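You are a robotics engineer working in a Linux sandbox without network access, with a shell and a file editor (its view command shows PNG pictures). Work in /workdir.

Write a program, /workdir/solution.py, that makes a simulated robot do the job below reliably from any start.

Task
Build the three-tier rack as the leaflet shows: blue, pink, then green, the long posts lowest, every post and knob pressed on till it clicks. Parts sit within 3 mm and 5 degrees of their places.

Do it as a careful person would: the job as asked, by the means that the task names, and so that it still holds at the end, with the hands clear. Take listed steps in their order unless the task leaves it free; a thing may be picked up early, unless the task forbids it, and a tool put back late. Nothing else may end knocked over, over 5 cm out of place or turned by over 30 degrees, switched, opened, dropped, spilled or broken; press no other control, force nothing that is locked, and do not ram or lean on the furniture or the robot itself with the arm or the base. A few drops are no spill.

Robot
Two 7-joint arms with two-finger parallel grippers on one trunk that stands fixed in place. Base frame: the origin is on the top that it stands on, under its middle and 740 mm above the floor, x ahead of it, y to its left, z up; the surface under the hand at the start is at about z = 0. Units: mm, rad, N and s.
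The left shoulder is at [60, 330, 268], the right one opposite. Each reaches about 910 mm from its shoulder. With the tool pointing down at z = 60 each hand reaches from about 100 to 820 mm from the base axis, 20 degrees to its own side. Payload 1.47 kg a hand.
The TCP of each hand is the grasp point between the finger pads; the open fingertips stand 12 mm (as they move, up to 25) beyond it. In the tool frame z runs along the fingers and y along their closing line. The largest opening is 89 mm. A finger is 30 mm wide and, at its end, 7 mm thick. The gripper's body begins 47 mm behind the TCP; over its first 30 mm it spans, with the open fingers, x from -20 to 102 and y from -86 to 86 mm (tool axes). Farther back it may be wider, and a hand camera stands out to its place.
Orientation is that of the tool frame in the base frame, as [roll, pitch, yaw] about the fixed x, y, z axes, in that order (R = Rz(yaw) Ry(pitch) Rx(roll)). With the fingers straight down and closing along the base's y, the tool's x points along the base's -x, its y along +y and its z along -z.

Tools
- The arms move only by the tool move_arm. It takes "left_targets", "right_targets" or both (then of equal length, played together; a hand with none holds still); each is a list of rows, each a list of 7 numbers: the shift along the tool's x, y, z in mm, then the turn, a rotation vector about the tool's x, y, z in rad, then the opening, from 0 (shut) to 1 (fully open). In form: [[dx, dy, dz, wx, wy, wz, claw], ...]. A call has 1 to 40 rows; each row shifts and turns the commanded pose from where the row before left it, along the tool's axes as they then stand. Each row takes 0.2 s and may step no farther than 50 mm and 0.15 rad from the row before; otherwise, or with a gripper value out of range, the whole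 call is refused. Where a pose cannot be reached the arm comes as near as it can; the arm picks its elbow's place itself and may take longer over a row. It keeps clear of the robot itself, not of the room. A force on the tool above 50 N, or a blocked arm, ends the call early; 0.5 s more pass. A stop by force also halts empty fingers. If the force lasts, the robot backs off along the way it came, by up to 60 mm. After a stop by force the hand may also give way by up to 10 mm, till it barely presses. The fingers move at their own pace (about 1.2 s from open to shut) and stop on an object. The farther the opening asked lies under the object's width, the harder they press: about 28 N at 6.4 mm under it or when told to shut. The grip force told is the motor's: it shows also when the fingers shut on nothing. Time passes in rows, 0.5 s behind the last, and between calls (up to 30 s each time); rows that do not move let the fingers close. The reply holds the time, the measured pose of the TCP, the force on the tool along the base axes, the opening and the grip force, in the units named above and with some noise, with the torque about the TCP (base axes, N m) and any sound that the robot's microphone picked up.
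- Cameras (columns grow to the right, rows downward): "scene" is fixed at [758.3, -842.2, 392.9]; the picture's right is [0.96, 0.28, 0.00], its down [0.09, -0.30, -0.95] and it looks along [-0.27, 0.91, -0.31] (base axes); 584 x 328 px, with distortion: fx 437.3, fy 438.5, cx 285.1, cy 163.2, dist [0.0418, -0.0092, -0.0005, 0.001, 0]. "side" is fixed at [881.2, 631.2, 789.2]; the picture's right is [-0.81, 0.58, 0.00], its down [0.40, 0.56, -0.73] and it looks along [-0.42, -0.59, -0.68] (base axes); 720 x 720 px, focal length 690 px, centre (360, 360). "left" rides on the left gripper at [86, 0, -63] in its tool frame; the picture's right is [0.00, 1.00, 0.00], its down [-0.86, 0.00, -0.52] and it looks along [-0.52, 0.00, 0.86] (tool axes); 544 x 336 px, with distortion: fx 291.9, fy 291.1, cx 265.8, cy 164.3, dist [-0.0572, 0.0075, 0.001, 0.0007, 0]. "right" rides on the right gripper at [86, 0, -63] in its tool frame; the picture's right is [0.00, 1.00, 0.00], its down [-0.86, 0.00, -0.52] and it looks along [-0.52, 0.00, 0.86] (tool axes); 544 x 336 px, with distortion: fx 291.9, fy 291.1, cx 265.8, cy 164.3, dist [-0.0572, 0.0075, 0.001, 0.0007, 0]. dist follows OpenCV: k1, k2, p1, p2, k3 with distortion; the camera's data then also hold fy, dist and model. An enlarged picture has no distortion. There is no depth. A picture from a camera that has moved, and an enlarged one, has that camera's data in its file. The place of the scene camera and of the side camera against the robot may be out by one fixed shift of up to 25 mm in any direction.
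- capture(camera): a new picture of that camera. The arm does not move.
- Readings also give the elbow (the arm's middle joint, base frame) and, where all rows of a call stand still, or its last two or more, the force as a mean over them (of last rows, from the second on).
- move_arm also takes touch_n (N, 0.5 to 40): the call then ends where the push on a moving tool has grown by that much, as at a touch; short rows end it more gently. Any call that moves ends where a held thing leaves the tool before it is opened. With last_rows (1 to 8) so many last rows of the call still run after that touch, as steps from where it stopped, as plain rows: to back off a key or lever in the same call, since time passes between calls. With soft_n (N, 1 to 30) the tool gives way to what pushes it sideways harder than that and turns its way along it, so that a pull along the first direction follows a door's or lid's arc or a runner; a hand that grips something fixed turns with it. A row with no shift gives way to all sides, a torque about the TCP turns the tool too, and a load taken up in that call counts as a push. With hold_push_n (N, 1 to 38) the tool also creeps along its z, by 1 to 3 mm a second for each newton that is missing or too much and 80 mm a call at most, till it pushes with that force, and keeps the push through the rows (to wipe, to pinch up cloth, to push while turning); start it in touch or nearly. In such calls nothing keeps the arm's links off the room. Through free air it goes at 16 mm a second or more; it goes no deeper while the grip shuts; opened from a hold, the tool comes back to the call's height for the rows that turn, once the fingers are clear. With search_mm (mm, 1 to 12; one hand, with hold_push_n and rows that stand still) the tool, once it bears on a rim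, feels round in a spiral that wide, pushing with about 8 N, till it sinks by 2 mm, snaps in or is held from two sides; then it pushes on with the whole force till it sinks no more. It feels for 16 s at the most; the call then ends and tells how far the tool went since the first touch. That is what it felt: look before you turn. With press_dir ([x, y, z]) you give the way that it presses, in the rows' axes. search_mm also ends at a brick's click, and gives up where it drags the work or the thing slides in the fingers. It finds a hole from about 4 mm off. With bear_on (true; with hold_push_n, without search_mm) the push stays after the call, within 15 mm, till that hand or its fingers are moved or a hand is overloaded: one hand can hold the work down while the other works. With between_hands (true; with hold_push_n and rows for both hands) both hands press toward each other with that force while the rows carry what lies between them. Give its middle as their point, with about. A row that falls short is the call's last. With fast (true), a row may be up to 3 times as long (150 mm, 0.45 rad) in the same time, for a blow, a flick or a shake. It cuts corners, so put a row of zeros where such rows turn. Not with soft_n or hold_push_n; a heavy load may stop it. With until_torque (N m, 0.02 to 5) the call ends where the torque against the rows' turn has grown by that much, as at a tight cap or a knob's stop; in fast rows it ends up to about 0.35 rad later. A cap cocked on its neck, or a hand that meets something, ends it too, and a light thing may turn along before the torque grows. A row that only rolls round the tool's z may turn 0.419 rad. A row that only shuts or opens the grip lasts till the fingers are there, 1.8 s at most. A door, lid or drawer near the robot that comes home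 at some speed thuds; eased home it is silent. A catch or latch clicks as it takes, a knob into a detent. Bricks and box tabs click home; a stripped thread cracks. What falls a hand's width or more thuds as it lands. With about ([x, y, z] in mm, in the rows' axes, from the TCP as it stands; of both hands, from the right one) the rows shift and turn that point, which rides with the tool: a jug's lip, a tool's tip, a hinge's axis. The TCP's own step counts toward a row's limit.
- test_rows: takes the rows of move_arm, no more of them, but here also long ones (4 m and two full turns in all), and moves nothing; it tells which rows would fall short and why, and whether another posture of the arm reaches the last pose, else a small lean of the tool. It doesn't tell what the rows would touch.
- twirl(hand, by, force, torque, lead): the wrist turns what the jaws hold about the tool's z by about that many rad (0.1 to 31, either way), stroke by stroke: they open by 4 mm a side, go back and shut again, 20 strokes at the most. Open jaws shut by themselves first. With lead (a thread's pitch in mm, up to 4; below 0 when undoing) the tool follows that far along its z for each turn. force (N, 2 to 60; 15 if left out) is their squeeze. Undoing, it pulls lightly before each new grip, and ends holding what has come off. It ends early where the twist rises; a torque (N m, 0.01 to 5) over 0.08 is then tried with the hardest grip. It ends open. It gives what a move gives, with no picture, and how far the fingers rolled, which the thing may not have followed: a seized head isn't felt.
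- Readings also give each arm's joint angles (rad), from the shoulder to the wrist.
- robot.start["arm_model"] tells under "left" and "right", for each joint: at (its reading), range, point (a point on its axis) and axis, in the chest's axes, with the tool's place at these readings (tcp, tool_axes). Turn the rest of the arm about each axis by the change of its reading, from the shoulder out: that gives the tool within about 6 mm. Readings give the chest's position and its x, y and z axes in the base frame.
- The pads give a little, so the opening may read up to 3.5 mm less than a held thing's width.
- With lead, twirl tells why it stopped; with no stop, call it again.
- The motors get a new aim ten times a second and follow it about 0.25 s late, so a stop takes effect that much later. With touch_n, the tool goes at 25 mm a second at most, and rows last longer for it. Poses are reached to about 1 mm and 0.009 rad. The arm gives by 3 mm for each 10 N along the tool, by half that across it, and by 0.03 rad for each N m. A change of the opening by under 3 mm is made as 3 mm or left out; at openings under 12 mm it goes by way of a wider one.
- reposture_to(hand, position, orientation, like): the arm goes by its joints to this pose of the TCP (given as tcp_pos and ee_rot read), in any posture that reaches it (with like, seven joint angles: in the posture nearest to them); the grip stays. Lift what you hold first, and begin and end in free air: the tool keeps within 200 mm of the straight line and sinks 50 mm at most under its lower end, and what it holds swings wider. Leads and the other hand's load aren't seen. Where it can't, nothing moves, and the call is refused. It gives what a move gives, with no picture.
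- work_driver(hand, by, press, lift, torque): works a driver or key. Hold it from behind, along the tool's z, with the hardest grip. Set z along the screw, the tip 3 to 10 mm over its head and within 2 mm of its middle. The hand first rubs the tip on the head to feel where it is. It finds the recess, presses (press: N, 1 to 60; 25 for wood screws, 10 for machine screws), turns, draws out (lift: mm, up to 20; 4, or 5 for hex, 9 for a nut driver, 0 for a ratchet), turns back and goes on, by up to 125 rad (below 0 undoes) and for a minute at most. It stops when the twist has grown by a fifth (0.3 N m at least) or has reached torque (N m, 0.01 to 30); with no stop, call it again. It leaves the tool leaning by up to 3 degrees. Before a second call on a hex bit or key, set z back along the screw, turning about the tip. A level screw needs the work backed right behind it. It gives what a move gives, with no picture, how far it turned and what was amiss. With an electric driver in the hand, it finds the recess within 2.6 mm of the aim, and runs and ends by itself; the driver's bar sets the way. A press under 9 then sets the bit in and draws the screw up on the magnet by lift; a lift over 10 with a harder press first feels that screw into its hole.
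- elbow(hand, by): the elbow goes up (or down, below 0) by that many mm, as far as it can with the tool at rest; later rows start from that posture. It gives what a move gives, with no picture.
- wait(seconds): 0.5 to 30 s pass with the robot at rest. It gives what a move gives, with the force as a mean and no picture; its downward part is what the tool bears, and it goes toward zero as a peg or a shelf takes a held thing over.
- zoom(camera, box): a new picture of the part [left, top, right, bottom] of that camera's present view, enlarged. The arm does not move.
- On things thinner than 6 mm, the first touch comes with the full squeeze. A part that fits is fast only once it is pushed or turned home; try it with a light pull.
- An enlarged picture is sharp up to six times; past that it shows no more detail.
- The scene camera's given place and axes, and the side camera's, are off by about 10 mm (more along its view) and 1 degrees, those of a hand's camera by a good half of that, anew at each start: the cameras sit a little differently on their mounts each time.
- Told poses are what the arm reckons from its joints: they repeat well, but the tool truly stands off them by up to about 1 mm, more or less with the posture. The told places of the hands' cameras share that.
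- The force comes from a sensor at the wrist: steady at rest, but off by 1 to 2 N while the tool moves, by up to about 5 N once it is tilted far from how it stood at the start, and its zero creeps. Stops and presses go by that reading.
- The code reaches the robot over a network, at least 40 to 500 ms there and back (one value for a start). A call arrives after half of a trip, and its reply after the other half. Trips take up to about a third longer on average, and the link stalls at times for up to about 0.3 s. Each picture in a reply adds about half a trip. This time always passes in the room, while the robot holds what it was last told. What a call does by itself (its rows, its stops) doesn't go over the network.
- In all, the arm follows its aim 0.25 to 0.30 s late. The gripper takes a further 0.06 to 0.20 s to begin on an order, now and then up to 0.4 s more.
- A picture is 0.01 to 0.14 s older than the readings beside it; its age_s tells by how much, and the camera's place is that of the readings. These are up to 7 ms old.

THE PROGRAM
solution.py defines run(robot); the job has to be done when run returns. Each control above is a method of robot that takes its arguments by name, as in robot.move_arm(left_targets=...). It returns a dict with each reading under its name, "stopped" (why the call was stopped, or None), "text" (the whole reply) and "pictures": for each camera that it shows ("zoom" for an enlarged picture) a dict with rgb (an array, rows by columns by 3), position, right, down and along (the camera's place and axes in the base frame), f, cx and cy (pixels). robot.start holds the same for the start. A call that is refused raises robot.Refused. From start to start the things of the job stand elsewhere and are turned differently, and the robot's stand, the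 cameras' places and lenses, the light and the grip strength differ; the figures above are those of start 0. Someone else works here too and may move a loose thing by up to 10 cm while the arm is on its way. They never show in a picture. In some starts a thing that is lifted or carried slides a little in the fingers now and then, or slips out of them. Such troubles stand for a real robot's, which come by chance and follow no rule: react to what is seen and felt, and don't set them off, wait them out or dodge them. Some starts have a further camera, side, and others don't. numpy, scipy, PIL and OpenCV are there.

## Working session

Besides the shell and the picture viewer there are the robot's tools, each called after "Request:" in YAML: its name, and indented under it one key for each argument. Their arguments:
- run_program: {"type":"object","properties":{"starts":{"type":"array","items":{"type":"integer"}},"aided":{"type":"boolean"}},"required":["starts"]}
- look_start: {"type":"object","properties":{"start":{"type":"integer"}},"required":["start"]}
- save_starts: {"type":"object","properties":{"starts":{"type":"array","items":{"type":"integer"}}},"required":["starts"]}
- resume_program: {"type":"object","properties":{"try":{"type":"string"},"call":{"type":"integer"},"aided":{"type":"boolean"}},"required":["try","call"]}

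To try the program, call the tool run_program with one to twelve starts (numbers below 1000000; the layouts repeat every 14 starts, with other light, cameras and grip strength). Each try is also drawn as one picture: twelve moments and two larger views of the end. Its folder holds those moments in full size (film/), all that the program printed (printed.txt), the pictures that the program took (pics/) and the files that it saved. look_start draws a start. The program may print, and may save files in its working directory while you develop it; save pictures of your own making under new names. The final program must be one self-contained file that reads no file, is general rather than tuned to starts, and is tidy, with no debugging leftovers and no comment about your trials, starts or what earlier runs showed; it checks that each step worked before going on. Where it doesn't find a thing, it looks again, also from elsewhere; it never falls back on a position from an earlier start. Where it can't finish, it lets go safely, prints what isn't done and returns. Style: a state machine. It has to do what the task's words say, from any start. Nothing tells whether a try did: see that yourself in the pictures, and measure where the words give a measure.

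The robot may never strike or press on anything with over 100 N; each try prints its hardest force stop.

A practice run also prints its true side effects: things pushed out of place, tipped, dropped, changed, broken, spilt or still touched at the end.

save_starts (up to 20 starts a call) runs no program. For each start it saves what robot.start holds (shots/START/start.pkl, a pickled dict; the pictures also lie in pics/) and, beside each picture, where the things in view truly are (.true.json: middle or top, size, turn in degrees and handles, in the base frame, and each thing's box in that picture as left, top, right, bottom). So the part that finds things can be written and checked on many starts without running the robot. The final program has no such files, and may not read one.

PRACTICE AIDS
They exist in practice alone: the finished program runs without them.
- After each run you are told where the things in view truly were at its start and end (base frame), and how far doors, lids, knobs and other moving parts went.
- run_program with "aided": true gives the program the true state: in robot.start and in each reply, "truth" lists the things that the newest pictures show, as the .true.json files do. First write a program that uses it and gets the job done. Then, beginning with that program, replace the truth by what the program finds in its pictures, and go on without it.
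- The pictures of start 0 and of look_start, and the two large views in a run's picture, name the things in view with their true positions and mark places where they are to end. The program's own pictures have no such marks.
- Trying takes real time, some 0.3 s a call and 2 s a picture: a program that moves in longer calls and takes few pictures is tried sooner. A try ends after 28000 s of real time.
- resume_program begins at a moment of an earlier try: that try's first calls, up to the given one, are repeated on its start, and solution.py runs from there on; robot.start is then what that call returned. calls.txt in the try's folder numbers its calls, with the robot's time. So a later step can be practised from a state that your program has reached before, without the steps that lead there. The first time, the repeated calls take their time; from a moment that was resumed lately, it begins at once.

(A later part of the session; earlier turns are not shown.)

```bash
cd /workdir; python3 -c "
import json,glob,pickle
for s in range(20):
    th={}
    for c in ['scene','side','left','right']:
        try: j=json.load(open(f'shots/{s}/pics/000_{c}.true.json'))
        except Exception as e: print('no',c); continue
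        for t in j['things']: th[(t['name'],tuple(t['centre']))]=t
    d=pickle.load(open(f'shots/{s}/start.pkl','rb'))
    print('== start',s,d['left_tcp_pos'],d['right_tcp_pos'],d['left_ee_rot'],d['right_ee_rot'],d['chest position'],list(d['pictures']), d['pictures']['scene']['position'],d['pictures']['scene']['rgb'].shape,d['pictures']['left']['f'])
    for k in sorted(th): t=th[k]; print('  ',t['name'],t['centre'],t['size'],t['yaw'],t['tilt'],t['foot_top_z'], {a:b for a,b in t.items() if a not in ('name','centre','size','yaw','tilt','foot_top_z','box')} or '')
"
```

```text
== start 0 [444.2, 296.4, 255.2] [549.2, -331.0, 255.1] [-3.141, 0.0, -3.141] [-3.138, 0.0, 3.141] [0.1, -0.0, 267.9] ['scene', 'right', 'left', 'side'] [ 758.3 -842.2  392.9] (328, 584, 3) 291.9
   black kit board [460.0, 45.0, 11.0] [800.0, 350.0, 21.0] 90.0 0 [0.0, 21.0] 
   blue rack tier [410.0, 45.0, 30.0] [205.0, 135.0, 36.0] 90.0 0 [12.0, 48.0] 
   green rack tier [382.0, -291.0, 30.0] [205.0, 135.0, 36.0] 105.0 0 [12.0, 48.0] 
   long post [530.0, -285.0, 52.0] [19.0, 19.0, 80.0] -90.0 0 [12.0, 92.0] 
   long post [530.0, -165.0, 52.0] [19.0, 19.0, 80.0] -90.0 0 [12.0, 92.0] 
   long post [560.0, -225.0, 52.0] [19.0, 19.0, 80.0] -90.0 0 [12.0, 92.0] 
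   long post [560.0, -105.0, 52.0] [19.0, 19.0, 80.0] -90.0 0 [12.0, 92.0] 
   pink rack tier [366.0, 356.0, 30.0] [205.0, 135.0, 36.0] -90.0 0 [12.0, 48.0] 
   rack knob [400.0, -91.0, 23.0] [19.0, 19.0, 22.0] 73.0 0 [12.0, 34.0] 
   rack knob [458.0, 236.0, 23.0] [19.0, 19.0, 22.0] 70.0 0 [12.0, 34.0] 
   rack knob [471.0, 194.0, 23.0] [19.0, 19.0, 22.0] 82.0 0 [12.0, 34.0] 
   rack knob [519.0, 75.0, 23.0] [19.0, 19.0, 22.0] -141.0 0 [12.0, 34.0] 
   short post [418.0, 189.0, 22.0] [19.0, 19.0, 60.0] 139.0 90 [12.0, 31.0] 
   short post [502.0, 13.0, 22.0] [19.0, 19.0, 60.0] 93.0 90 [12.0, 31.0] 
   short post [513.0, 116.0, 22.0] [19.0, 19.0, 60.0] -175.0 90 [12.0, 31.0] 
   short post [542.0, 166.0, 22.0] [19.0, 19.0, 60.0] -17.0 90 [12.0, 31.0] 
== start 1 [367.1, 137.1, 330.6] [426.8, -179.7, 262.0] [-3.142, 0.0, -3.141] [-3.141, 0.0, 3.14] [0.1, -0.0, 268.0] ['scene', 'right', 'left', 'side'] [ 942.9 -871.3  358.6] (328, 584, 3) 291.9
   black kit board [460.0, -55.0, 11.0] [800.0, 350.0, 21.0] 90.0 0 [0.0, 21.0] 
   blue rack tier [410.0, -55.0, 30.0] [205.0, 135.0, 36.0] 90.0 0 [12.0, 48.0] 
   green rack tier [342.0, -392.0, 30.0] [205.0, 135.0, 36.0] 32.0 0 [12.0, 48.0] 
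   long post [530.0, -385.0, 52.0] [19.0, 19.0, 80.0] -90.0 0 [12.0, 92.0] 
   long post [530.0, -265.0, 52.0] [19.0, 19.0, 80.0] -90.0 0 [12.0, 92.0] 
   long post [560.0, -325.0, 52.0] [19.0, 19.0, 80.0] -90.0 0 [12.0, 92.0] 
   long post [560.0, -205.0, 52.0] [19.0, 19.0, 80.0] -90.0 0 [12.0, 92.0] 
   pink rack tier [390.0, 225.0, 30.0] [205.0, 135.0, 36.0] 90.0 0 [12.0, 48.0] 
   rack knob [518.0, -167.0, 23.0] [19.0, 19.0, 22.0] 22.0 0 [12.0, 34.0] 
   rack knob [518.0, 101.0, 23.0] [19.0, 19.0, 22.0] 85.0 0 [12.0, 34.0] 
   rack knob [531.0, -73.0, 23.0] [19.0, 19.0, 22.0] 26.0 0 [12.0, 34.0] 
   rack knob [593.0, -48.0, 23.0] [19.0, 19.0, 22.0] -160.0 0 [12.0, 34.0] 
   short post [439.0, 87.0, 22.0] [19.0, 19.0, 60.0] -24.0 90 [12.0, 31.0] 
   short post [512.0, 279.0, 22.0] [19.0, 19.0, 60.0] 118.0 90 [12.0, 31.0] 
   short post [571.0, 144.0, 22.0] [19.0, 19.0, 60.0] -119.0 90 [12.0, 31.0] 
   short post [597.0, 201.0, 22.0] [19.0, 19.0, 60.0] -46.0 90 [12.0, 31.0] 
== start 2 [462.5, 370.6, 264.9] [665.2, -330.2, 216.1] [-3.141, 0.0, -3.14] [3.142, 0.0, -3.141] [-0.1, 0.1, 268.0] ['scene', 'right', 'left', 'side'] [1111.  -708.9  387.2] (328, 584, 3) 291.9
   black kit board [460.0, 45.0, 11.0] [800.0, 350.0, 21.0] 90.0 0 [0.0, 21.0] 
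   blue rack tier [410.0, 45.0, 30.0] [205.0, 135.0, 36.0] 90.0 0 [12.0, 48.0] 
   green rack tier [356.0, -316.0, 30.0] [205.0, 135.0, 36.0] -25.0 0 [12.0, 48.0] 
   long post [530.0, -285.0, 52.0] [19.0, 19.0, 80.0] -90.0 0 [12.0, 92.0] 
   long post [530.0, -165.0, 52.0] [19.0, 19.0, 80.0] -90.0 0 [12.0, 92.0] 
   long post [560.0, -225.0, 52.0] [19.0, 19.0, 80.0] -90.0 0 [12.0, 92.0] 
   long post [560.0, -105.0, 52.0] [19.0, 19.0, 80.0] -90.0 0 [12.0, 92.0] 
   pink rack tier [330.0, 367.0, 30.0] [205.0, 135.0, 36.0] -14.0 0 [12.0, 48.0] 
   rack knob [391.0, -84.0, 23.0] [19.0, 19.0, 22.0] 12.0 0 [12.0, 34.0] 
   rack knob [495.0, 213.0, 23.0] [19.0, 19.0, 22.0] 176.0 0 [12.0, 34.0] 
   rack knob [553.0, -33.0, 23.0] [19.0, 19.0, 22.0] 166.0 0 [12.0, 34.0] 
   rack knob [557.0, 145.0, 23.0] [19.0, 19.0, 22.0] 158.0 0 [12.0, 34.0] 
   short post [424.0, 186.0, 22.0] [19.0, 19.0, 60.0] -179.0 90 [12.0, 31.0] 
   short post [494.0, 350.0, 22.0] [19.0, 19.0, 60.0] 81.0 90 [12.0, 31.0] 
   short post [560.0, 195.0, 42.0] [19.0, 19.0, 60.0] -90.0 0 [12.0, 72.0] 
   short post [560.0, 247.0, 22.0] [19.0, 19.0, 60.0] -163.0 90 [12.0, 31.0] 
== start 3 [410.5, 214.1, 301.3] [361.7, -149.3, 328.1] [-3.14, -0.004, -3.14] [-3.141, 0.0, -3.142] [0.1, -0.0, 267.9] ['scene', 'right', 'left', 'side'] [ 988.8 -786.7  504.3] (328, 584, 3) 291.9
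   blue rack tier [410.0, -55.0, 30.0] [205.0, 135.0, 36.0] 90.0 0 [12.0, 48.0] 
   green rack tier [390.0, -397.0, 30.0] [205.0, 135.0, 36.0] 86.0 0 [12.0, 48.0] 
   long post [530.0, -385.0, 52.0] [19.0, 19.0, 80.0] -90.0 0 [12.0, 92.0] 
   long post [530.0, -265.0, 52.0] [19.0, 19.0, 80.0] -90.0 0 [12.0, 92.0] 
   long post [560.0, -325.0, 52.0] [19.0, 19.0, 80.0] -90.0 0 [12.0, 92.0] 
   long post [560.0, -205.0, 52.0] [19.0, 19.0, 80.0] -90.0 0 [12.0, 92.0] 
   pink rack tier [390.0, 225.0, 30.0] [205.0, 135.0, 36.0] 90.0 0 [12.0, 48.0] 
   rack knob [376.0, -192.0, 23.0] [19.0, 19.0, 22.0] 164.0 0 [12.0, 34.0] 
   rack knob [409.0, -254.0, 23.0] [19.0, 19.0, 22.0] -122.0 0 [12.0, 34.0] 
   rack knob [492.0, 154.0, 23.0] [19.0, 19.0, 22.0] -13.0 0 [12.0, 34.0] 
   rack knob [492.0, 218.0, 23.0] [19.0, 19.0, 22.0] -127.0 0 [12.0, 34.0] 
   short post [403.0, 82.0, 22.0] [19.0, 19.0, 60.0] -11.0 90 [12.0, 31.0] 
   short post [512.0, 14.0, 22.0] [19.0, 19.0, 60.0] -35.0 90 [12.0, 31.0] 
   short post [566.0, 81.0, 22.0] [19.0, 19.0, 60.0] 14.0 90 [12.0, 31.0] 
   short post [569.0, -32.0, 22.0] [19.0, 19.0, 60.0] 50.0 90 [12.0, 31.0] 
   three-tier rack leaflet [169.0, 11.0, 133.0] [420.0, 193.0, 265.0] 91.0 0 [0.0, 265.0] 
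== start 4 [403.5, 227.1, 325.3] [370.9, -126.5, 305.7] [-3.141, 0.002, -3.141] [-3.142, 0.0, 3.142] [-0.1, -0.0, 267.9] ['scene', 'right', 'left', 'side'] [1002.  -803.3  383.2] (328, 584, 3) 291.9
   blue rack tier [410.0, -5.0, 30.0] [205.0, 135.0, 36.0] 90.0 0 [12.0, 48.0] 
   green rack tier [348.0, -353.0, 30.0] [205.0, 135.0, 36.0] 76.0 0 [12.0, 48.0] 
   long post [530.0, -335.0, 52.0] [19.0, 19.0, 80.0] -90.0 0 [12.0, 92.0] 
   long post [530.0, -215.0, 52.0] [19.0, 19.0, 80.0] -90.0 0 [12.0, 92.0] 
   long post [560.0, -275.0, 52.0] [19.0, 19.0, 80.0] -90.0 0 [12.0, 92.0] 
   long post [560.0, -155.0, 52.0] [19.0, 19.0, 80.0] -90.0 0 [12.0, 92.0] 
   pink rack tier [390.0, 275.0, 30.0] [205.0, 135.0, 36.0] 90.0 0 [12.0, 48.0] 
   rack knob [408.0, -154.0, 23.0] [19.0, 19.0, 22.0] -84.0 0 [12.0, 34.0] 
   rack knob [496.0, -186.0, 23.0] [19.0, 19.0, 22.0] 164.0 0 [12.0, 34.0] 
   rack knob [513.0, 282.0, 23.0] [19.0, 19.0, 22.0] -178.0 0 [12.0, 34.0] 
   rack knob [550.0, -113.0, 23.0] [19.0, 19.0, 22.0] 99.0 0 [12.0, 34.0] 
   short post [437.0, 134.0, 22.0] [19.0, 19.0, 60.0] -161.0 90 [12.0, 31.0] 
   short post [516.0, 91.0, 22.0] [19.0, 19.0, 60.0] -26.0 90 [12.0, 31.0] 
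   short post [533.0, 136.0, 22.0] [19.0, 19.0, 60.0] -127.0 90 [12.0, 31.0] 
   short post [570.0, 312.0, 22.0] [19.0, 19.0, 60.0] -66.0 90 [12.0, 31.0] 
   three-tier rack leaflet [165.0, 3.0, 133.0] [420.0, 193.0, 265.0] 92.0 0 [0.0, 265.0] 
== start 5 [407.3, 220.3, 332.1] [665.1, -330.1, 216.0] [-3.141, 0.0, 3.141] [-3.141, 0.0, 3.141] [-0.1, 0.1, 267.9] ['scene', 'right', 'left', 'side'] [ 1202.4 -1086.1   394.8] (328, 584, 3) 291.9
   black kit board [460.0, -5.0, 11.0] [800.0, 350.0, 21.0] 90.0 0 [0.0, 21.0] 
   blue rack tier [410.0, -5.0, 30.0] [205.0, 135.0, 36.0] 90.0 0 [12.0, 48.0] 
   green rack tier [372.0, -349.0, 30.0] [205.0, 135.0, 36.0] -64.0 0 [12.0, 48.0] 
   long post [530.0, -335.0, 52.0] [19.0, 19.0, 80.0] -90.0 0 [12.0, 92.0] 
   long post [530.0, -215.0, 52.0] [19.0, 19.0, 80.0] -90.0 0 [12.0, 92.0] 
   long post [560.0, -275.0, 52.0] [19.0, 19.0, 80.0] -90.0 0 [12.0, 92.0] 
   long post [560.0, -155.0, 52.0] [19.0, 19.0, 80.0] -90.0 0 [12.0, 92.0] 
   pink rack tier [404.0, 302.0, 30.0] [205.0, 135.0, 36.0] -1.0 0 [12.0, 48.0] 
   rack knob [445.0, 194.0, 23.0] [19.0, 19.0, 22.0] 173.0 0 [12.0, 34.0] 
   rack knob [515.0, 91.0, 23.0] [19.0, 19.0, 22.0] -143.0 0 [12.0, 34.0] 
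   rack knob [518.0, -58.0, 23.0] [19.0, 19.0, 22.0] 112.0 0 [12.0, 34.0] 
   rack knob [541.0, 6.0, 23.0] [19.0, 19.0, 22.0] 146.0 0 [12.0, 34.0] 
   short post [526.0, -127.0, 22.0] [19.0, 19.0, 60.0] -24.0 90 [12.0, 31.0] 
   short post [528.0, 142.0, 22.0] [19.0, 19.0, 60.0] -38.0 90 [12.0, 31.0] 
   short post [557.0, 186.0, 22.0] [19.0, 19.0, 60.0] 28.0 90 [12.0, 31.0] 
   short post [590.0, 231.0, 22.0] [19.0, 19.0, 60.0] -35.0 90 [12.0, 31.0] 
== start 6 [357.7, 158.9, 315.6] [369.5, -130.7, 323.5] [3.142, 0.0, 3.14] [-3.141, 0.0, 3.14] [0.1, -0.2, 268.1] ['scene', 'right', 'left', 'side'] [ 866.8 -817.   339.5] (328, 584, 3) 291.9
   blue rack tier [410.0, -55.0, 30.0] [205.0, 135.0, 36.0] 90.0 0 [12.0, 48.0] 
   green rack tier [433.0, -295.0, 30.0] [205.0, 135.0, 36.0] -87.0 0 [12.0, 48.0] 
   long post [530.0, -385.0, 52.0] [19.0, 19.0, 80.0] -90.0 0 [12.0, 92.0] 
   long post [530.0, -265.0, 52.0] [19.0, 19.0, 80.0] -90.0 0 [12.0, 92.0] 
   long post [560.0, -325.0, 52.0] [19.0, 19.0, 80.0] -90.0 0 [12.0, 92.0] 
   long post [560.0, -205.0, 52.0] [19.0, 19.0, 80.0] -90.0 0 [12.0, 92.0] 
   pink rack tier [384.0, 261.0, 30.0] [205.0, 135.0, 36.0] 75.0 0 [12.0, 48.0] 
   rack knob [341.0, 92.0, 23.0] [19.0, 19.0, 22.0] 123.0 0 [12.0, 34.0] 
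   rack knob [517.0, 17.0, 23.0] [19.0, 19.0, 22.0] 167.0 0 [12.0, 34.0] 
   rack knob [524.0, -55.0, 23.0] [19.0, 19.0, 22.0] 145.0 0 [12.0, 34.0] 
   rack knob [574.0, -102.0, 23.0] [19.0, 19.0, 22.0] 95.0 0 [12.0, 34.0] 
   short post [481.0, 78.0, 22.0] [19.0, 19.0, 60.0] 127.0 90 [11.0, 33.0] 
   short post [493.0, 238.0, 21.0] [19.0, 19.0, 60.0] 44.0 90 [8.0, 35.0] 
   short post [525.0, 203.0, 21.0] [19.0, 19.0, 60.0] -97.0 90 [10.0, 33.0] 
   short post [592.0, 264.0, 22.0] [19.0, 19.0, 60.0] -89.0 90 [10.0, 33.0] 
   three-tier rack leaflet [170.0, -39.0, 133.0] [420.0, 193.0, 265.0] 89.0 0 [0.0, 265.0] 
== start 7 [491.3, 411.4, 260.9] [486.1, -76.5, 269.1] [3.142, 0.0, -3.141] [3.142, 0.0, 3.142] [-0.0, -0.0, 268.0] ['scene', 'right', 'left', 'side'] [ 884.8 -697.1  427.9] (328, 584, 3) 291.9
   black kit board [460.0, 45.0, 11.0] [800.0, 350.0, 21.0] 90.0 0 [0.0, 21.0] 
   blue rack tier [410.0, 45.0, 30.0] [205.0, 135.0, 36.0] 90.0 0 [12.0, 48.0] 
   green rack tier [376.0, -254.0, 30.0] [205.0, 135.0, 36.0] -5.0 0 [12.0, 48.0] 
   long post [530.0, -285.0, 52.0] [19.0, 19.0, 80.0] -90.0 0 [12.0, 92.0] 
   long post [530.0, -165.0, 52.0] [19.0, 19.0, 80.0] -90.0 0 [12.0, 92.0] 
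   long post [560.0, -225.0, 52.0] [19.0, 19.0, 80.0] -90.0 0 [12.0, 92.0] 
   long post [560.0, -105.0, 52.0] [19.0, 19.0, 80.0] -90.0 0 [12.0, 92.0] 
   pink rack tier [390.0, 325.0, 30.0] [205.0, 135.0, 36.0] 90.0 0 [12.0, 48.0] 
   rack knob [382.0, -83.0, 23.0] [19.0, 19.0, 22.0] 92.0 0 [12.0, 34.0] 
   rack knob [539.0, 133.0, 23.0] [19.0, 19.0, 22.0] -22.0 0 [12.0, 34.0] 
   rack knob [542.0, 27.0, 23.0] [19.0, 19.0, 22.0] -152.0 0 [12.0, 34.0] 
   rack knob [575.0, 197.0, 23.0] [19.0, 19.0, 22.0] 61.0 0 [12.0, 34.0] 
   short post [498.0, 319.0, 22.0] [19.0, 19.0, 60.0] -156.0 90 [12.0, 31.0] 
   short post [510.0, 181.0, 22.0] [19.0, 19.0, 60.0] -51.0 90 [12.0, 31.0] 
   short post [573.0, 278.0, 22.0] [19.0, 19.0, 60.0] 81.0 90 [12.0, 31.0] 
   short post [580.0, 155.0, 22.0] [19.0, 19.0, 60.0] 116.0 90 [12.0, 31.0] 
== start 8 [451.8, 257.2, 289.9] [431.3, -167.6, 255.8] [-3.142, 0.0, 3.142] [3.141, 0.0, -3.142] [-0.1, 0.0, 268.0] ['scene', 'right', 'left', 'side'] [ 887.4 -910.4  333. ] (328, 584, 3) 291.9
   black kit board [460.0, -55.0, 11.0] [800.0, 350.0, 21.0] 90.0 0 [0.0, 21.0] 
   blue rack tier [410.0, -55.0, 30.0] [205.0, 135.0, 36.0] 90.0 0 [12.0, 48.0] 
   green rack tier [364.0, -404.0, 30.0] [205.0, 135.0, 36.0] -59.0 0 [12.0, 48.0] 
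   long post [530.0, -385.0, 52.0] [19.0, 19.0, 80.0] -90.0 0 [12.0, 92.0] 
   long post [530.0, -265.0, 52.0] [19.0, 19.0, 80.0] -90.0 0 [12.0, 92.0] 
   long post [560.0, -325.0, 52.0] [19.0, 19.0, 80.0] -90.0 0 [12.0, 92.0] 
   long post [560.0, -205.0, 52.0] [19.0, 19.0, 80.0] -90.0 0 [12.0, 92.0] 
   pink rack tier [390.0, 225.0, 30.0] [205.0, 135.0, 36.0] 90.0 0 [12.0, 48.0] 
   rack knob [395.0, 73.0, 23.0] [19.0, 19.0, 22.0] -27.0 0 [12.0, 34.0] 
   rack knob [509.0, -26.0, 23.0] [19.0, 19.0, 22.0] -25.0 0 [12.0, 34.0] 
   rack knob [520.0, 46.0, 23.0] [19.0, 19.0, 22.0] -28.0 0 [12.0, 34.0] 
   rack knob [580.0, 93.0, 23.0] [19.0, 19.0, 22.0] -100.0 0 [12.0, 34.0] 
   short post [494.0, 165.0, 22.0] [19.0, 19.0, 60.0] 9.0 90 [12.0, 31.0] 
   short post [521.0, -87.0, 22.0] [19.0, 19.0, 60.0] -94.0 90 [12.0, 31.0] 
   short post [523.0, 108.0, 22.0] [19.0, 19.0, 60.0] 52.0 90 [12.0, 31.0] 
   short post [575.0, 52.0, 22.0] [19.0, 19.0, 60.0] 132.0 90 [12.0, 31.0] 
== start 9 [292.2, 260.9, 258.9] [459.1, -56.6, 357.7] [3.141, 0.0, 3.141] [-3.142, 0.0, -3.141] [-0.0, 0.0, 268.1] ['scene', 'right', 'left', 'side'] [ 910.7 -781.8  353. ] (328, 584, 3) 291.9
   blue rack tier [410.0, 45.0, 30.0] [205.0, 135.0, 36.0] 90.0 0 [12.0, 48.0] 
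   green rack tier [361.0, -269.0, 30.0] [205.0, 135.0, 36.0] 87.0 0 [12.0, 48.0] 
   long post [530.0, -285.0, 52.0] [19.0, 19.0, 80.0] -90.0 0 [12.0, 92.0] 
   long post [530.0, -165.0, 52.0] [19.0, 19.0, 80.0] -90.0 0 [12.0, 92.0] 
   long post [560.0, -225.0, 52.0] [19.0, 19.0, 80.0] -90.0 0 [12.0, 92.0] 
   long post [560.0, -105.0, 52.0] [19.0, 19.0, 80.0] -90.0 0 [12.0, 92.0] 
   pink rack tier [315.0, 380.0, 30.0] [205.0, 135.0, 36.0] 163.0 0 [12.0, 48.0] 
   rack knob [418.0, -107.0, 23.0] [19.0, 19.0, 22.0] 77.0 0 [12.0, 34.0] 
   rack knob [505.0, -120.0, 23.0] [19.0, 19.0, 22.0] 168.0 0 [12.0, 34.0] 
   rack knob [543.0, -29.0, 23.0] [19.0, 19.0, 22.0] 145.0 0 [12.0, 34.0] 
   rack knob [579.0, 132.0, 23.0] [19.0, 19.0, 22.0] 179.0 0 [12.0, 34.0] 
   short post [379.0, 213.0, 22.0] [19.0, 19.0, 60.0] -177.0 90 [12.0, 31.0] 
   short post [447.0, 231.0, 22.0] [19.0, 19.0, 60.0] -35.0 90 [12.0, 31.0] 
   short post [470.0, 183.0, 22.0] [19.0, 19.0, 60.0] 147.0 90 [12.0, 31.0] 
   short post [535.0, 338.0, 22.0] [19.0, 19.0, 60.0] -143.0 90 [12.0, 31.0] 
   three-tier rack leaflet [166.0, 4.0, 133.0] [420.0, 193.0, 265.0] 91.0 0 [0.0, 265.0] 
== start 10 [457.8, 275.5, 252.7] [387.6, -52.6, 342.7] [3.141, -0.002, 3.142] [3.141, -0.002, 3.142] [0.0, 0.0, 268.0] ['scene', 'right', 'left', 'side'] [ 921.6 -777.   469.6] (328, 584, 3) 291.9
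   blue rack tier [410.0, -5.0, 30.0] [205.0, 135.0, 36.0] 90.0 0 [12.0, 48.0] 
   green rack tier [345.0, -300.0, 30.0] [205.0, 135.0, 36.0] 178.0 0 [12.0, 48.0] 
   long post [530.0, -335.0, 52.0] [19.0, 19.0, 80.0] -90.0 0 [12.0, 92.0] 
   long post [530.0, -215.0, 52.0] [19.0, 19.0, 80.0] -90.0 0 [12.0, 92.0] 
   long post [560.0, -275.0, 52.0] [19.0, 19.0, 80.0] -90.0 0 [12.0, 92.0] 
   long post [560.0, -155.0, 52.0] [19.0, 19.0, 80.0] -90.0 0 [12.0, 92.0] 
   pink rack tier [341.0, 303.0, 30.0] [205.0, 135.0, 36.0] -3.0 0 [12.0, 48.0] 
   rack knob [447.0, 163.0, 23.0] [19.0, 19.0, 22.0] -87.0 0 [12.0, 34.0] 
   rack knob [527.0, -66.0, 23.0] [19.0, 19.0, 22.0] 80.0 0 [12.0, 34.0] 
   rack knob [531.0, 49.0, 23.0] [19.0, 19.0, 22.0] 2.0 0 [12.0, 34.0] 
   rack knob [583.0, -81.0, 23.0] [19.0, 19.0, 22.0] 127.0 0 [12.0, 34.0] 
   short post [372.0, 186.0, 22.0] [19.0, 19.0, 60.0] 102.0 90 [10.0, 33.0] 
   short post [527.0, 263.0, 22.0] [19.0, 19.0, 60.0] 117.0 90 [10.0, 33.0] 
   short post [544.0, 145.0, 21.0] [19.0, 19.0, 60.0] -172.0 90 [10.0, 33.0] 
   short post [587.0, 287.0, 22.0] [19.0, 19.0, 60.0] -130.0 90 [10.0, 33.0] 
   three-tier rack leaflet [175.0, -5.0, 133.0] [420.0, 193.0, 265.0] 90.0 0 [0.0, 265.0] 
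== start 11 [435.5, 157.6, 288.9] [347.8, -180.6, 358.2] [-3.142, 0.002, 3.14] [3.142, 0.002, 3.142] [-0.1, 0.1, 268.1] ['scene', 'right', 'left', 'side'] [1119.5 -776.5  423.8] (328, 584, 3) 291.9
   blue rack tier [410.0, -55.0, 30.0] [205.0, 135.0, 36.0] 90.0 0 [12.0, 48.0] 
   green rack tier [360.0, -400.0, 30.0] [205.0, 135.0, 36.0] 122.0 0 [12.0, 48.0] 
   long post [530.0, -385.0, 52.0] [19.0, 19.0, 80.0] -90.0 0 [12.0, 92.0] 
   long post [530.0, -265.0, 52.0] [19.0, 19.0, 80.0] -90.0 0 [12.0, 92.0] 
   long post [560.0, -325.0, 52.0] [19.0, 19.0, 80.0] -90.0 0 [12.0, 92.0] 
   long post [560.0, -205.0, 52.0] [19.0, 19.0, 80.0] -90.0 0 [12.0, 92.0] 
   pink rack tier [338.0, 260.0, 30.0] [205.0, 135.0, 36.0] -175.0 0 [12.0, 48.0] 
   rack knob [494.0, 100.0, 23.0] [19.0, 19.0, 22.0] -135.0 0 [12.0, 34.0] 
   rack knob [514.0, -51.0, 23.0] [19.0, 19.0, 22.0] 23.0 0 [12.0, 34.0] 
   rack knob [560.0, -163.0, 23.0] [19.0, 19.0, 22.0] 46.0 0 [12.0, 34.0] 
   rack knob [571.0, -11.0, 23.0] [19.0, 19.0, 22.0] 6.0 0 [12.0, 34.0] 
   short post [430.0, 98.0, 22.0] [19.0, 19.0, 60.0] 78.0 90 [12.0, 31.0] 
   short post [485.0, 274.0, 22.0] [19.0, 19.0, 60.0] -21.0 90 [12.0, 31.0] 
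   short post [514.0, -131.0, 22.0] [19.0, 19.0, 60.0] 134.0 90 [12.0, 31.0] 
   short post [539.0, 108.0, 22.0] [19.0, 19.0, 60.0] -111.0 90 [12.0, 31.0] 
   three-tier rack leaflet [175.0, -55.0, 133.0] [420.0, 193.0, 265.0] 90.0 0 [0.0, 265.0] 
== start 12 [384.7, 256.1, 321.6] [449.2, -114.9, 287.2] [-3.142, 0.003, 3.14] [-3.141, 0.004, -3.141] [-0.0, -0.1, 268.1] ['scene', 'right', 'left', 'side'] [ 905.4 -782.8  341.9] (328, 584, 3) 291.9
   black kit board [460.0, 45.0, 11.0] [800.0, 350.0, 21.0] 90.0 0 [0.0, 21.0] 
   blue rack tier [410.0, 45.0, 30.0] [205.0, 135.0, 36.0] 90.0 0 [12.0, 48.0] 
   green rack tier [361.0, -329.0, 30.0] [205.0, 135.0, 36.0] -8.0 0 [12.0, 48.0] 
   long post [530.0, -285.0, 52.0] [19.0, 19.0, 80.0] -90.0 0 [12.0, 92.0] 
   long post [530.0, -165.0, 52.0] [19.0, 19.0, 80.0] -90.0 0 [12.0, 92.0] 
   long post [560.0, -225.0, 52.0] [19.0, 19.0, 80.0] -90.0 0 [12.0, 92.0] 
   long post [560.0, -105.0, 52.0] [19.0, 19.0, 80.0] -90.0 0 [12.0, 92.0] 
   pink rack tier [390.0, 325.0, 30.0] [205.0, 135.0, 36.0] 90.0 0 [12.0, 48.0] 
   rack knob [359.0, 194.0, 23.0] [19.0, 19.0, 22.0] -151.0 0 [12.0, 34.0] 
   rack knob [520.0, -107.0, 23.0] [19.0, 19.0, 22.0] 74.0 0 [12.0, 34.0] 
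   rack knob [528.0, -67.0, 23.0] [19.0, 19.0, 22.0] -72.0 0 [12.0, 34.0] 
   rack knob [551.0, 49.0, 23.0] [19.0, 19.0, 22.0] -93.0 0 [12.0, 34.0] 
   short post [495.0, 238.0, 22.0] [19.0, 19.0, 60.0] 43.0 90 [12.0, 31.0] 
   short post [509.0, 109.0, 22.0] [19.0, 19.0, 60.0] -102.0 90 [12.0, 31.0] 
   short post [523.0, 317.0, 22.0] [19.0, 19.0, 60.0] -21.0 90 [12.0, 31.0] 
   short post [525.0, 153.0, 22.0] [19.0, 19.0, 60.0] 129.0 90 [12.0, 31.0] 
== start 13 [365.6, 141.0, 332.1] [412.9, -208.0, 255.0] [3.14, 0.0, 3.141] [3.138, -0.002, -3.14] [-0.1, -0.0, 268.0] ['scene', 'right', 'left', 'side'] [  970.9 -1189.3   633.5] (328, 584, 3) 291.9
   black kit board [460.0, -55.0, 11.0] [800.0, 350.0, 21.0] 90.0 0 [0.0, 21.0] 
   blue rack tier [410.0, -55.0, 30.0] [205.0, 135.0, 36.0] 90.0 0 [12.0, 48.0] 
   green rack tier [336.0, -401.0, 30.0] [205.0, 135.0, 36.0] -72.0 0 [12.0, 48.0] 
   long post [530.0, -385.0, 52.0] [19.0, 19.0, 80.0] -90.0 0 [12.0, 92.0] 
   long post [530.0, -265.0, 52.0] [19.0, 19.0, 80.0] -90.0 0 [12.0, 92.0] 
   long post [560.0, -325.0, 52.0] [19.0, 19.0, 80.0] -90.0 0 [12.0, 92.0] 
   long post [560.0, -205.0, 52.0] [19.0, 19.0, 80.0] -90.0 0 [12.0, 92.0] 
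   pink rack tier [390.0, 225.0, 30.0] [205.0, 135.0, 36.0] 90.0 0 [12.0, 48.0] 
   rack knob [477.0, -203.0, 23.0] [19.0, 19.0, 22.0] 170.0 0 [12.0, 34.0] 
   rack knob [530.0, 45.0, 23.0] [19.0, 19.0, 22.0] -126.0 0 [12.0, 34.0] 
   rack knob [563.0, -125.0, 23.0] [19.0, 19.0, 22.0] -62.0 0 [12.0, 34.0] 
   rack knob [592.0, 153.0, 23.0] [19.0, 19.0, 22.0] 125.0 0 [12.0, 34.0] 
   short post [445.0, 73.0, 22.0] [19.0, 19.0, 60.0] -81.0 90 [10.0, 33.0] 
   short post [489.0, 197.0, 21.0] [19.0, 19.0, 60.0] -143.0 90 [10.0, 33.0] 
   short post [559.0, -60.0, 22.0] [19.0, 19.0, 60.0] -76.0 90 [9.0, 34.0] 
   short post [604.0, 82.0, 22.0] [19.0, 19.0, 60.0] 146.0 90 [11.0, 33.0] 
== start 14 [352.8, 299.3, 361.0] [665.3, -330.3, 216.3] [3.14, -0.002, -3.141] [3.141, 0.0, 3.141] [-0.1, 0.1, 267.9] ['scene', 'right', 'left', 'side'] [ 760.7   37.  1084.9] (328, 584, 3) 291.9
   blue rack tier [410.0, 45.0, 30.0] [205.0, 135.0, 36.0] 90.0 0 [12.0, 48.0] 
   green rack tier [382.0, -291.0, 30.0] [205.0, 135.0, 36.0] 105.0 0 [12.0, 48.0] 
   long post [530.0, -285.0, 52.0] [19.0, 19.0, 80.0] -90.0 0 [12.0, 92.0] 
   long post [530.0, -165.0, 52.0] [19.0, 19.0, 80.0] -90.0 0 [12.0, 92.0] 
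   long post [560.0, -225.0, 52.0] [19.0, 19.0, 80.0] -90.0 0 [12.0, 92.0] 
   long post [560.0, -105.0, 52.0] [19.0, 19.0, 80.0] -90.0 0 [12.0, 92.0] 
   pink rack tier [366.0, 356.0, 30.0] [205.0, 135.0, 36.0] -90.0 0 [12.0, 48.0] 
   rack knob [400.0, -91.0, 23.0] [19.0, 19.0, 22.0] 73.0 0 [12.0, 34.0] 
   rack knob [458.0, 236.0, 23.0] [19.0, 19.0, 22.0] 70.0 0 [12.0, 34.0] 
   rack knob [471.0, 194.0, 23.0] [19.0, 19.0, 22.0] 82.0 0 [12.0, 34.0] 
   rack knob [519.0, 75.0, 23.0] [19.0, 19.0, 22.0] -141.0 0 [12.0, 34.0] 
   short post [418.0, 189.0, 22.0] [19.0, 19.0, 60.0] 139.0 90 [12.0, 31.0] 
   short post [502.0, 13.0, 22.0] [19.0, 19.0, 60.0] 93.0 90 [12.0, 31.0] 
   short post [513.0, 116.0, 22.0] [19.0, 19.0, 60.0] -175.0 90 [12.0, 31.0] 
   short post [542.0, 166.0, 22.0] [19.0, 19.0, 60.0] -17.0 90 [12.0, 31.0] 
   three-tier rack leaflet [163.0, 4.0, 133.0] [420.0, 193.0, 265.0] 92.0 0 [0.0, 265.0] 
== start 15 [436.2, 155.9, 255.7] [369.6, -130.8, 348.7] [-3.141, 0.0, 3.141] [-3.141, 0.0, 3.14] [-0.0, 0.1, 267.9] ['scene', 'right', 'left', 'side'] [ 910.6 -831.1  532.9] (328, 584, 3) 291.9
   black kit board [460.0, -55.0, 11.0] [800.0, 350.0, 21.0] 90.0 0 [0.0, 21.0] 
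   blue rack tier [410.0, -55.0, 30.0] [205.0, 135.0, 36.0] 90.0 0 [12.0, 48.0] 
   green rack tier [342.0, -392.0, 30.0] [205.0, 135.0, 36.0] 32.0 0 [12.0, 48.0] 
   long post [530.0, -385.0, 52.0] [19.0, 19.0, 80.0] -90.0 0 [12.0, 92.0] 
   long post [530.0, -265.0, 52.0] [19.0, 19.0, 80.0] -90.0 0 [12.0, 92.0] 
   long post [560.0, -325.0, 52.0] [19.0, 19.0, 80.0] -90.0 0 [12.0, 92.0] 
   long post [560.0, -205.0, 52.0] [19.0, 19.0, 80.0] -90.0 0 [12.0, 92.0] 
   pink rack tier [390.0, 225.0, 30.0] [205.0, 135.0, 36.0] 90.0 0 [12.0, 48.0] 
   rack knob [518.0, -167.0, 23.0] [19.0, 19.0, 22.0] 22.0 0 [12.0, 34.0] 
   rack knob [518.0, 101.0, 23.0] [19.0, 19.0, 22.0] 85.0 0 [12.0, 34.0] 
   rack knob [531.0, -73.0, 23.0] [19.0, 19.0, 22.0] 26.0 0 [12.0, 34.0] 
   rack knob [593.0, -48.0, 23.0] [19.0, 19.0, 22.0] -160.0 0 [12.0, 34.0] 
   short post [439.0, 87.0, 22.0] [19.0, 19.0, 60.0] -24.0 90 [12.0, 31.0] 
   short post [512.0, 279.0, 22.0] [19.0, 19.0, 60.0] 118.0 90 [12.0, 31.0] 
   short post [571.0, 144.0, 22.0] [19.0, 19.0, 60.0] -119.0 90 [12.0, 31.0] 
   short post [597.0, 201.0, 22.0] [19.0, 19.0, 60.0] -46.0 90 [12.0, 31.0] 
== start 16 [431.2, 302.1, 252.5] [434.1, -329.8, 252.2] [3.14, 0.002, 3.141] [3.138, 0.002, 3.14] [-0.1, 0.2, 268.1] ['scene', 'right', 'left', 'side'] [ 952.5 -785.9  484.4] (328, 584, 3) 291.9
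   black kit board [460.0, 45.0, 11.0] [800.0, 350.0, 21.0] 90.0 0 [0.0, 21.0] 
   blue rack tier [410.0, 45.0, 30.0] [205.0, 135.0, 36.0] 90.0 0 [12.0, 48.0] 
   green rack tier [356.0, -316.0, 30.0] [205.0, 135.0, 36.0] -25.0 0 [12.0, 48.0] 
   long post [530.0, -285.0, 52.0] [19.0, 19.0, 80.0] -90.0 0 [12.0, 92.0] 
   long post [530.0, -165.0, 52.0] [19.0, 19.0, 80.0] -90.0 0 [12.0, 92.0] 
   long post [560.0, -225.0, 52.0] [19.0, 19.0, 80.0] -90.0 0 [12.0, 92.0] 
   long post [560.0, -105.0, 52.0] [19.0, 19.0, 80.0] -90.0 0 [12.0, 92.0] 
   pink rack tier [330.0, 367.0, 30.0] [205.0, 135.0, 36.0] -14.0 0 [12.0, 48.0] 
   rack knob [391.0, -84.0, 23.0] [19.0, 19.0, 22.0] 12.0 0 [12.0, 34.0] 
   rack knob [495.0, 213.0, 23.0] [19.0, 19.0, 22.0] 176.0 0 [12.0, 34.0] 
   rack knob [553.0, -33.0, 23.0] [19.0, 19.0, 22.0] 166.0 0 [12.0, 34.0] 
   rack knob [557.0, 145.0, 23.0] [19.0, 19.0, 22.0] 158.0 0 [12.0, 34.0] 
   short post [424.0, 186.0, 22.0] [19.0, 19.0, 60.0] -179.0 90 [12.0, 31.0] 
   short post [494.0, 350.0, 22.0] [19.0, 19.0, 60.0] 81.0 90 [12.0, 31.0] 
   short post [560.0, 195.0, 42.0] [19.0, 19.0, 60.0] -90.0 0 [12.0, 72.0] 
   short post [560.0, 247.0, 22.0] [19.0, 19.0, 60.0] -163.0 90 [12.0, 31.0] 
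== start 17 [411.6, 211.3, 291.3] [355.3, -164.3, 322.9] [-3.141, 0.0, 3.142] [3.141, 0.0, -3.141] [0.0, -0.1, 268.1] ['scene', 'right', 'left', 'side'] [ 992.4 -780.6  512.6] (328, 584, 3) 291.9
   blue rack tier [410.0, -55.0, 30.0] [205.0, 135.0, 36.0] 90.0 0 [12.0, 48.0] 
   green rack tier [390.0, -397.0, 30.0] [205.0, 135.0, 36.0] 86.0 0 [12.0, 48.0] 
   long post [530.0, -385.0, 52.0] [19.0, 19.0, 80.0] -90.0 0 [12.0, 92.0] 
   long post [530.0, -265.0, 52.0] [19.0, 19.0, 80.0] -90.0 0 [12.0, 92.0] 
   long post [560.0, -325.0, 52.0] [19.0, 19.0, 80.0] -90.0 0 [12.0, 92.0] 
   long post [560.0, -205.0, 52.0] [19.0, 19.0, 80.0] -90.0 0 [12.0, 92.0] 
   pink rack tier [390.0, 225.0, 30.0] [205.0, 135.0, 36.0] 90.0 0 [12.0, 48.0] 
   rack knob [376.0, -192.0, 23.0] [19.0, 19.0, 22.0] 164.0 0 [12.0, 34.0] 
   rack knob [409.0, -254.0, 23.0] [19.0, 19.0, 22.0] -122.0 0 [12.0, 34.0] 
   rack knob [492.0, 154.0, 23.0] [19.0, 19.0, 22.0] -13.0 0 [12.0, 34.0] 
   rack knob [492.0, 218.0, 23.0] [19.0, 19.0, 22.0] -127.0 0 [12.0, 34.0] 
   short post [403.0, 82.0, 22.0] [19.0, 19.0, 60.0] -11.0 90 [12.0, 31.0] 
   short post [512.0, 14.0, 22.0] [19.0, 19.0, 60.0] -35.0 90 [12.0, 31.0] 
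   short post [566.0, 81.0, 22.0] [19.0, 19.0, 60.0] 14.0 90 [12.0, 31.0] 
   short post [569.0, -32.0, 22.0] [19.0, 19.0, 60.0] 50.0 90 [12.0, 31.0] 
   three-tier rack leaflet [169.0, 11.0, 133.0] [420.0, 193.0, 265.0] 91.0 0 [0.0, 265.0] 
== start 18 [419.7, 195.4, 284.2] [440.3, -141.5, 288.0] [3.142, 0.0, -3.141] [-3.141, 0.0, 3.141] [0.0, -0.1, 268.1] ['scene', 'right', 'left', 'side'] [1040.6 -725.7  526.8] (328, 584, 3) 291.9
   black kit board [460.0, -5.0, 11.0] [800.0, 350.0, 21.0] 90.0 0 [0.0, 21.0] 
   blue rack tier [410.0, -5.0, 30.0] [205.0, 135.0, 36.0] 90.0 0 [12.0, 48.0] 
   green rack tier [348.0, -353.0, 30.0] [205.0, 135.0, 36.0] 76.0 0 [12.0, 48.0] 
   long post [530.0, -335.0, 52.0] [19.0, 19.0, 80.0] -90.0 0 [12.0, 92.0] 
   long post [530.0, -215.0, 52.0] [19.0, 19.0, 80.0] -90.0 0 [12.0, 92.0] 
   long post [560.0, -275.0, 52.0] [19.0, 19.0, 80.0] -90.0 0 [12.0, 92.0] 
   long post [560.0, -155.0, 52.0] [19.0, 19.0, 80.0] -90.0 0 [12.0, 92.0] 
   pink rack tier [390.0, 275.0, 30.0] [205.0, 135.0, 36.0] 90.0 0 [12.0, 48.0] 
   rack knob [408.0, -154.0, 23.0] [19.0, 19.0, 22.0] -85.0 0 [12.0, 34.0] 
   rack knob [496.0, -186.0, 23.0] [19.0, 19.0, 22.0] 164.0 0 [12.0, 34.0] 
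   rack knob [513.0, 282.0, 23.0] [19.0, 19.0, 22.0] -178.0 0 [12.0, 34.0] 
   rack knob [550.0, -113.0, 23.0] [19.0, 19.0, 22.0] 99.0 0 [12.0, 34.0] 
   short post [437.0, 134.0, 22.0] [19.0, 19.0, 60.0] -161.0 90 [12.0, 31.0] 
   short post [516.0, 91.0, 22.0] [19.0, 19.0, 60.0] -26.0 90 [12.0, 31.0] 
   short post [533.0, 136.0, 22.0] [19.0, 19.0, 60.0] -127.0 90 [12.0, 31.0] 
   short post [570.0, 312.0, 22.0] [19.0, 19.0, 60.0] -66.0 90 [12.0, 31.0] 
== start 19 [343.1, 188.9, 353.3] [665.3, -330.3, 216.3] [3.141, 0.0, 3.141] [3.142, 0.0, -3.142] [-0.0, -0.2, 267.9] ['scene', 'right', 'left', 'side'] [ 338.8 -918.1  387.5] (328, 584, 3) 291.9
   blue rack tier [410.0, -5.0, 30.0] [205.0, 135.0, 36.0] 90.0 0 [12.0, 48.0] 
   green rack tier [372.0, -349.0, 30.0] [205.0, 135.0, 36.0] -64.0 0 [12.0, 48.0] 
   long post [530.0, -335.0, 52.0] [19.0, 19.0, 80.0] -90.0 0 [12.0, 92.0] 
   long post [530.0, -215.0, 52.0] [19.0, 19.0, 80.0] -90.0 0 [12.0, 92.0] 
   long post [560.0, -275.0, 52.0] [19.0, 19.0, 80.0] -90.0 0 [12.0, 92.0] 
   long post [560.0, -155.0, 52.0] [19.0, 19.0, 80.0] -90.0 0 [12.0, 92.0] 
   pink rack tier [404.0, 302.0, 30.0] [205.0, 135.0, 36.0] -1.0 0 [12.0, 48.0] 
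   rack knob [445.0, 194.0, 23.0] [19.0, 19.0, 22.0] 173.0 0 [12.0, 34.0] 
   rack knob [515.0, 91.0, 23.0] [19.0, 19.0, 22.0] -143.0 0 [12.0, 34.0] 
   rack knob [518.0, -58.0, 23.0] [19.0, 19.0, 22.0] 112.0 0 [12.0, 34.0] 
   rack knob [541.0, 6.0, 23.0] [19.0, 19.0, 22.0] 146.0 0 [12.0, 34.0] 
   short post [526.0, -127.0, 22.0] [19.0, 19.0, 60.0] -24.0 90 [12.0, 31.0] 
   short post [528.0, 142.0, 22.0] [19.0, 19.0, 60.0] -38.0 90 [12.0, 31.0] 
   short post [557.0, 186.0, 22.0] [19.0, 19.0, 60.0] 28.0 90 [12.0, 31.0] 
   short post [590.0, 231.0, 22.0] [19.0, 19.0, 60.0] -35.0 90 [12.0, 31.0] 
   three-tier rack leaflet [165.0, 6.0, 133.0] [420.0, 193.0, 265.0] 93.0 0 [0.0, 265.0] 
```

```bash
cd /workdir; mkdir -p v; python3 -c "
from PIL import Image
for name,rng in (('a',range(0,4)),('b',range(4,8)),('c',range(8,12)),('d',range(12,16))):
    W=Image.new('RGB',(1440,1440))
    for i,s in enumerate(rng):
        W.paste(Image.open(f'shots/{s}/pics/000_side.png'),((i%2)*720,(i//2)*720))
    W.save(f'v/side_{name}.png')
"
```

```text
(no output)
```

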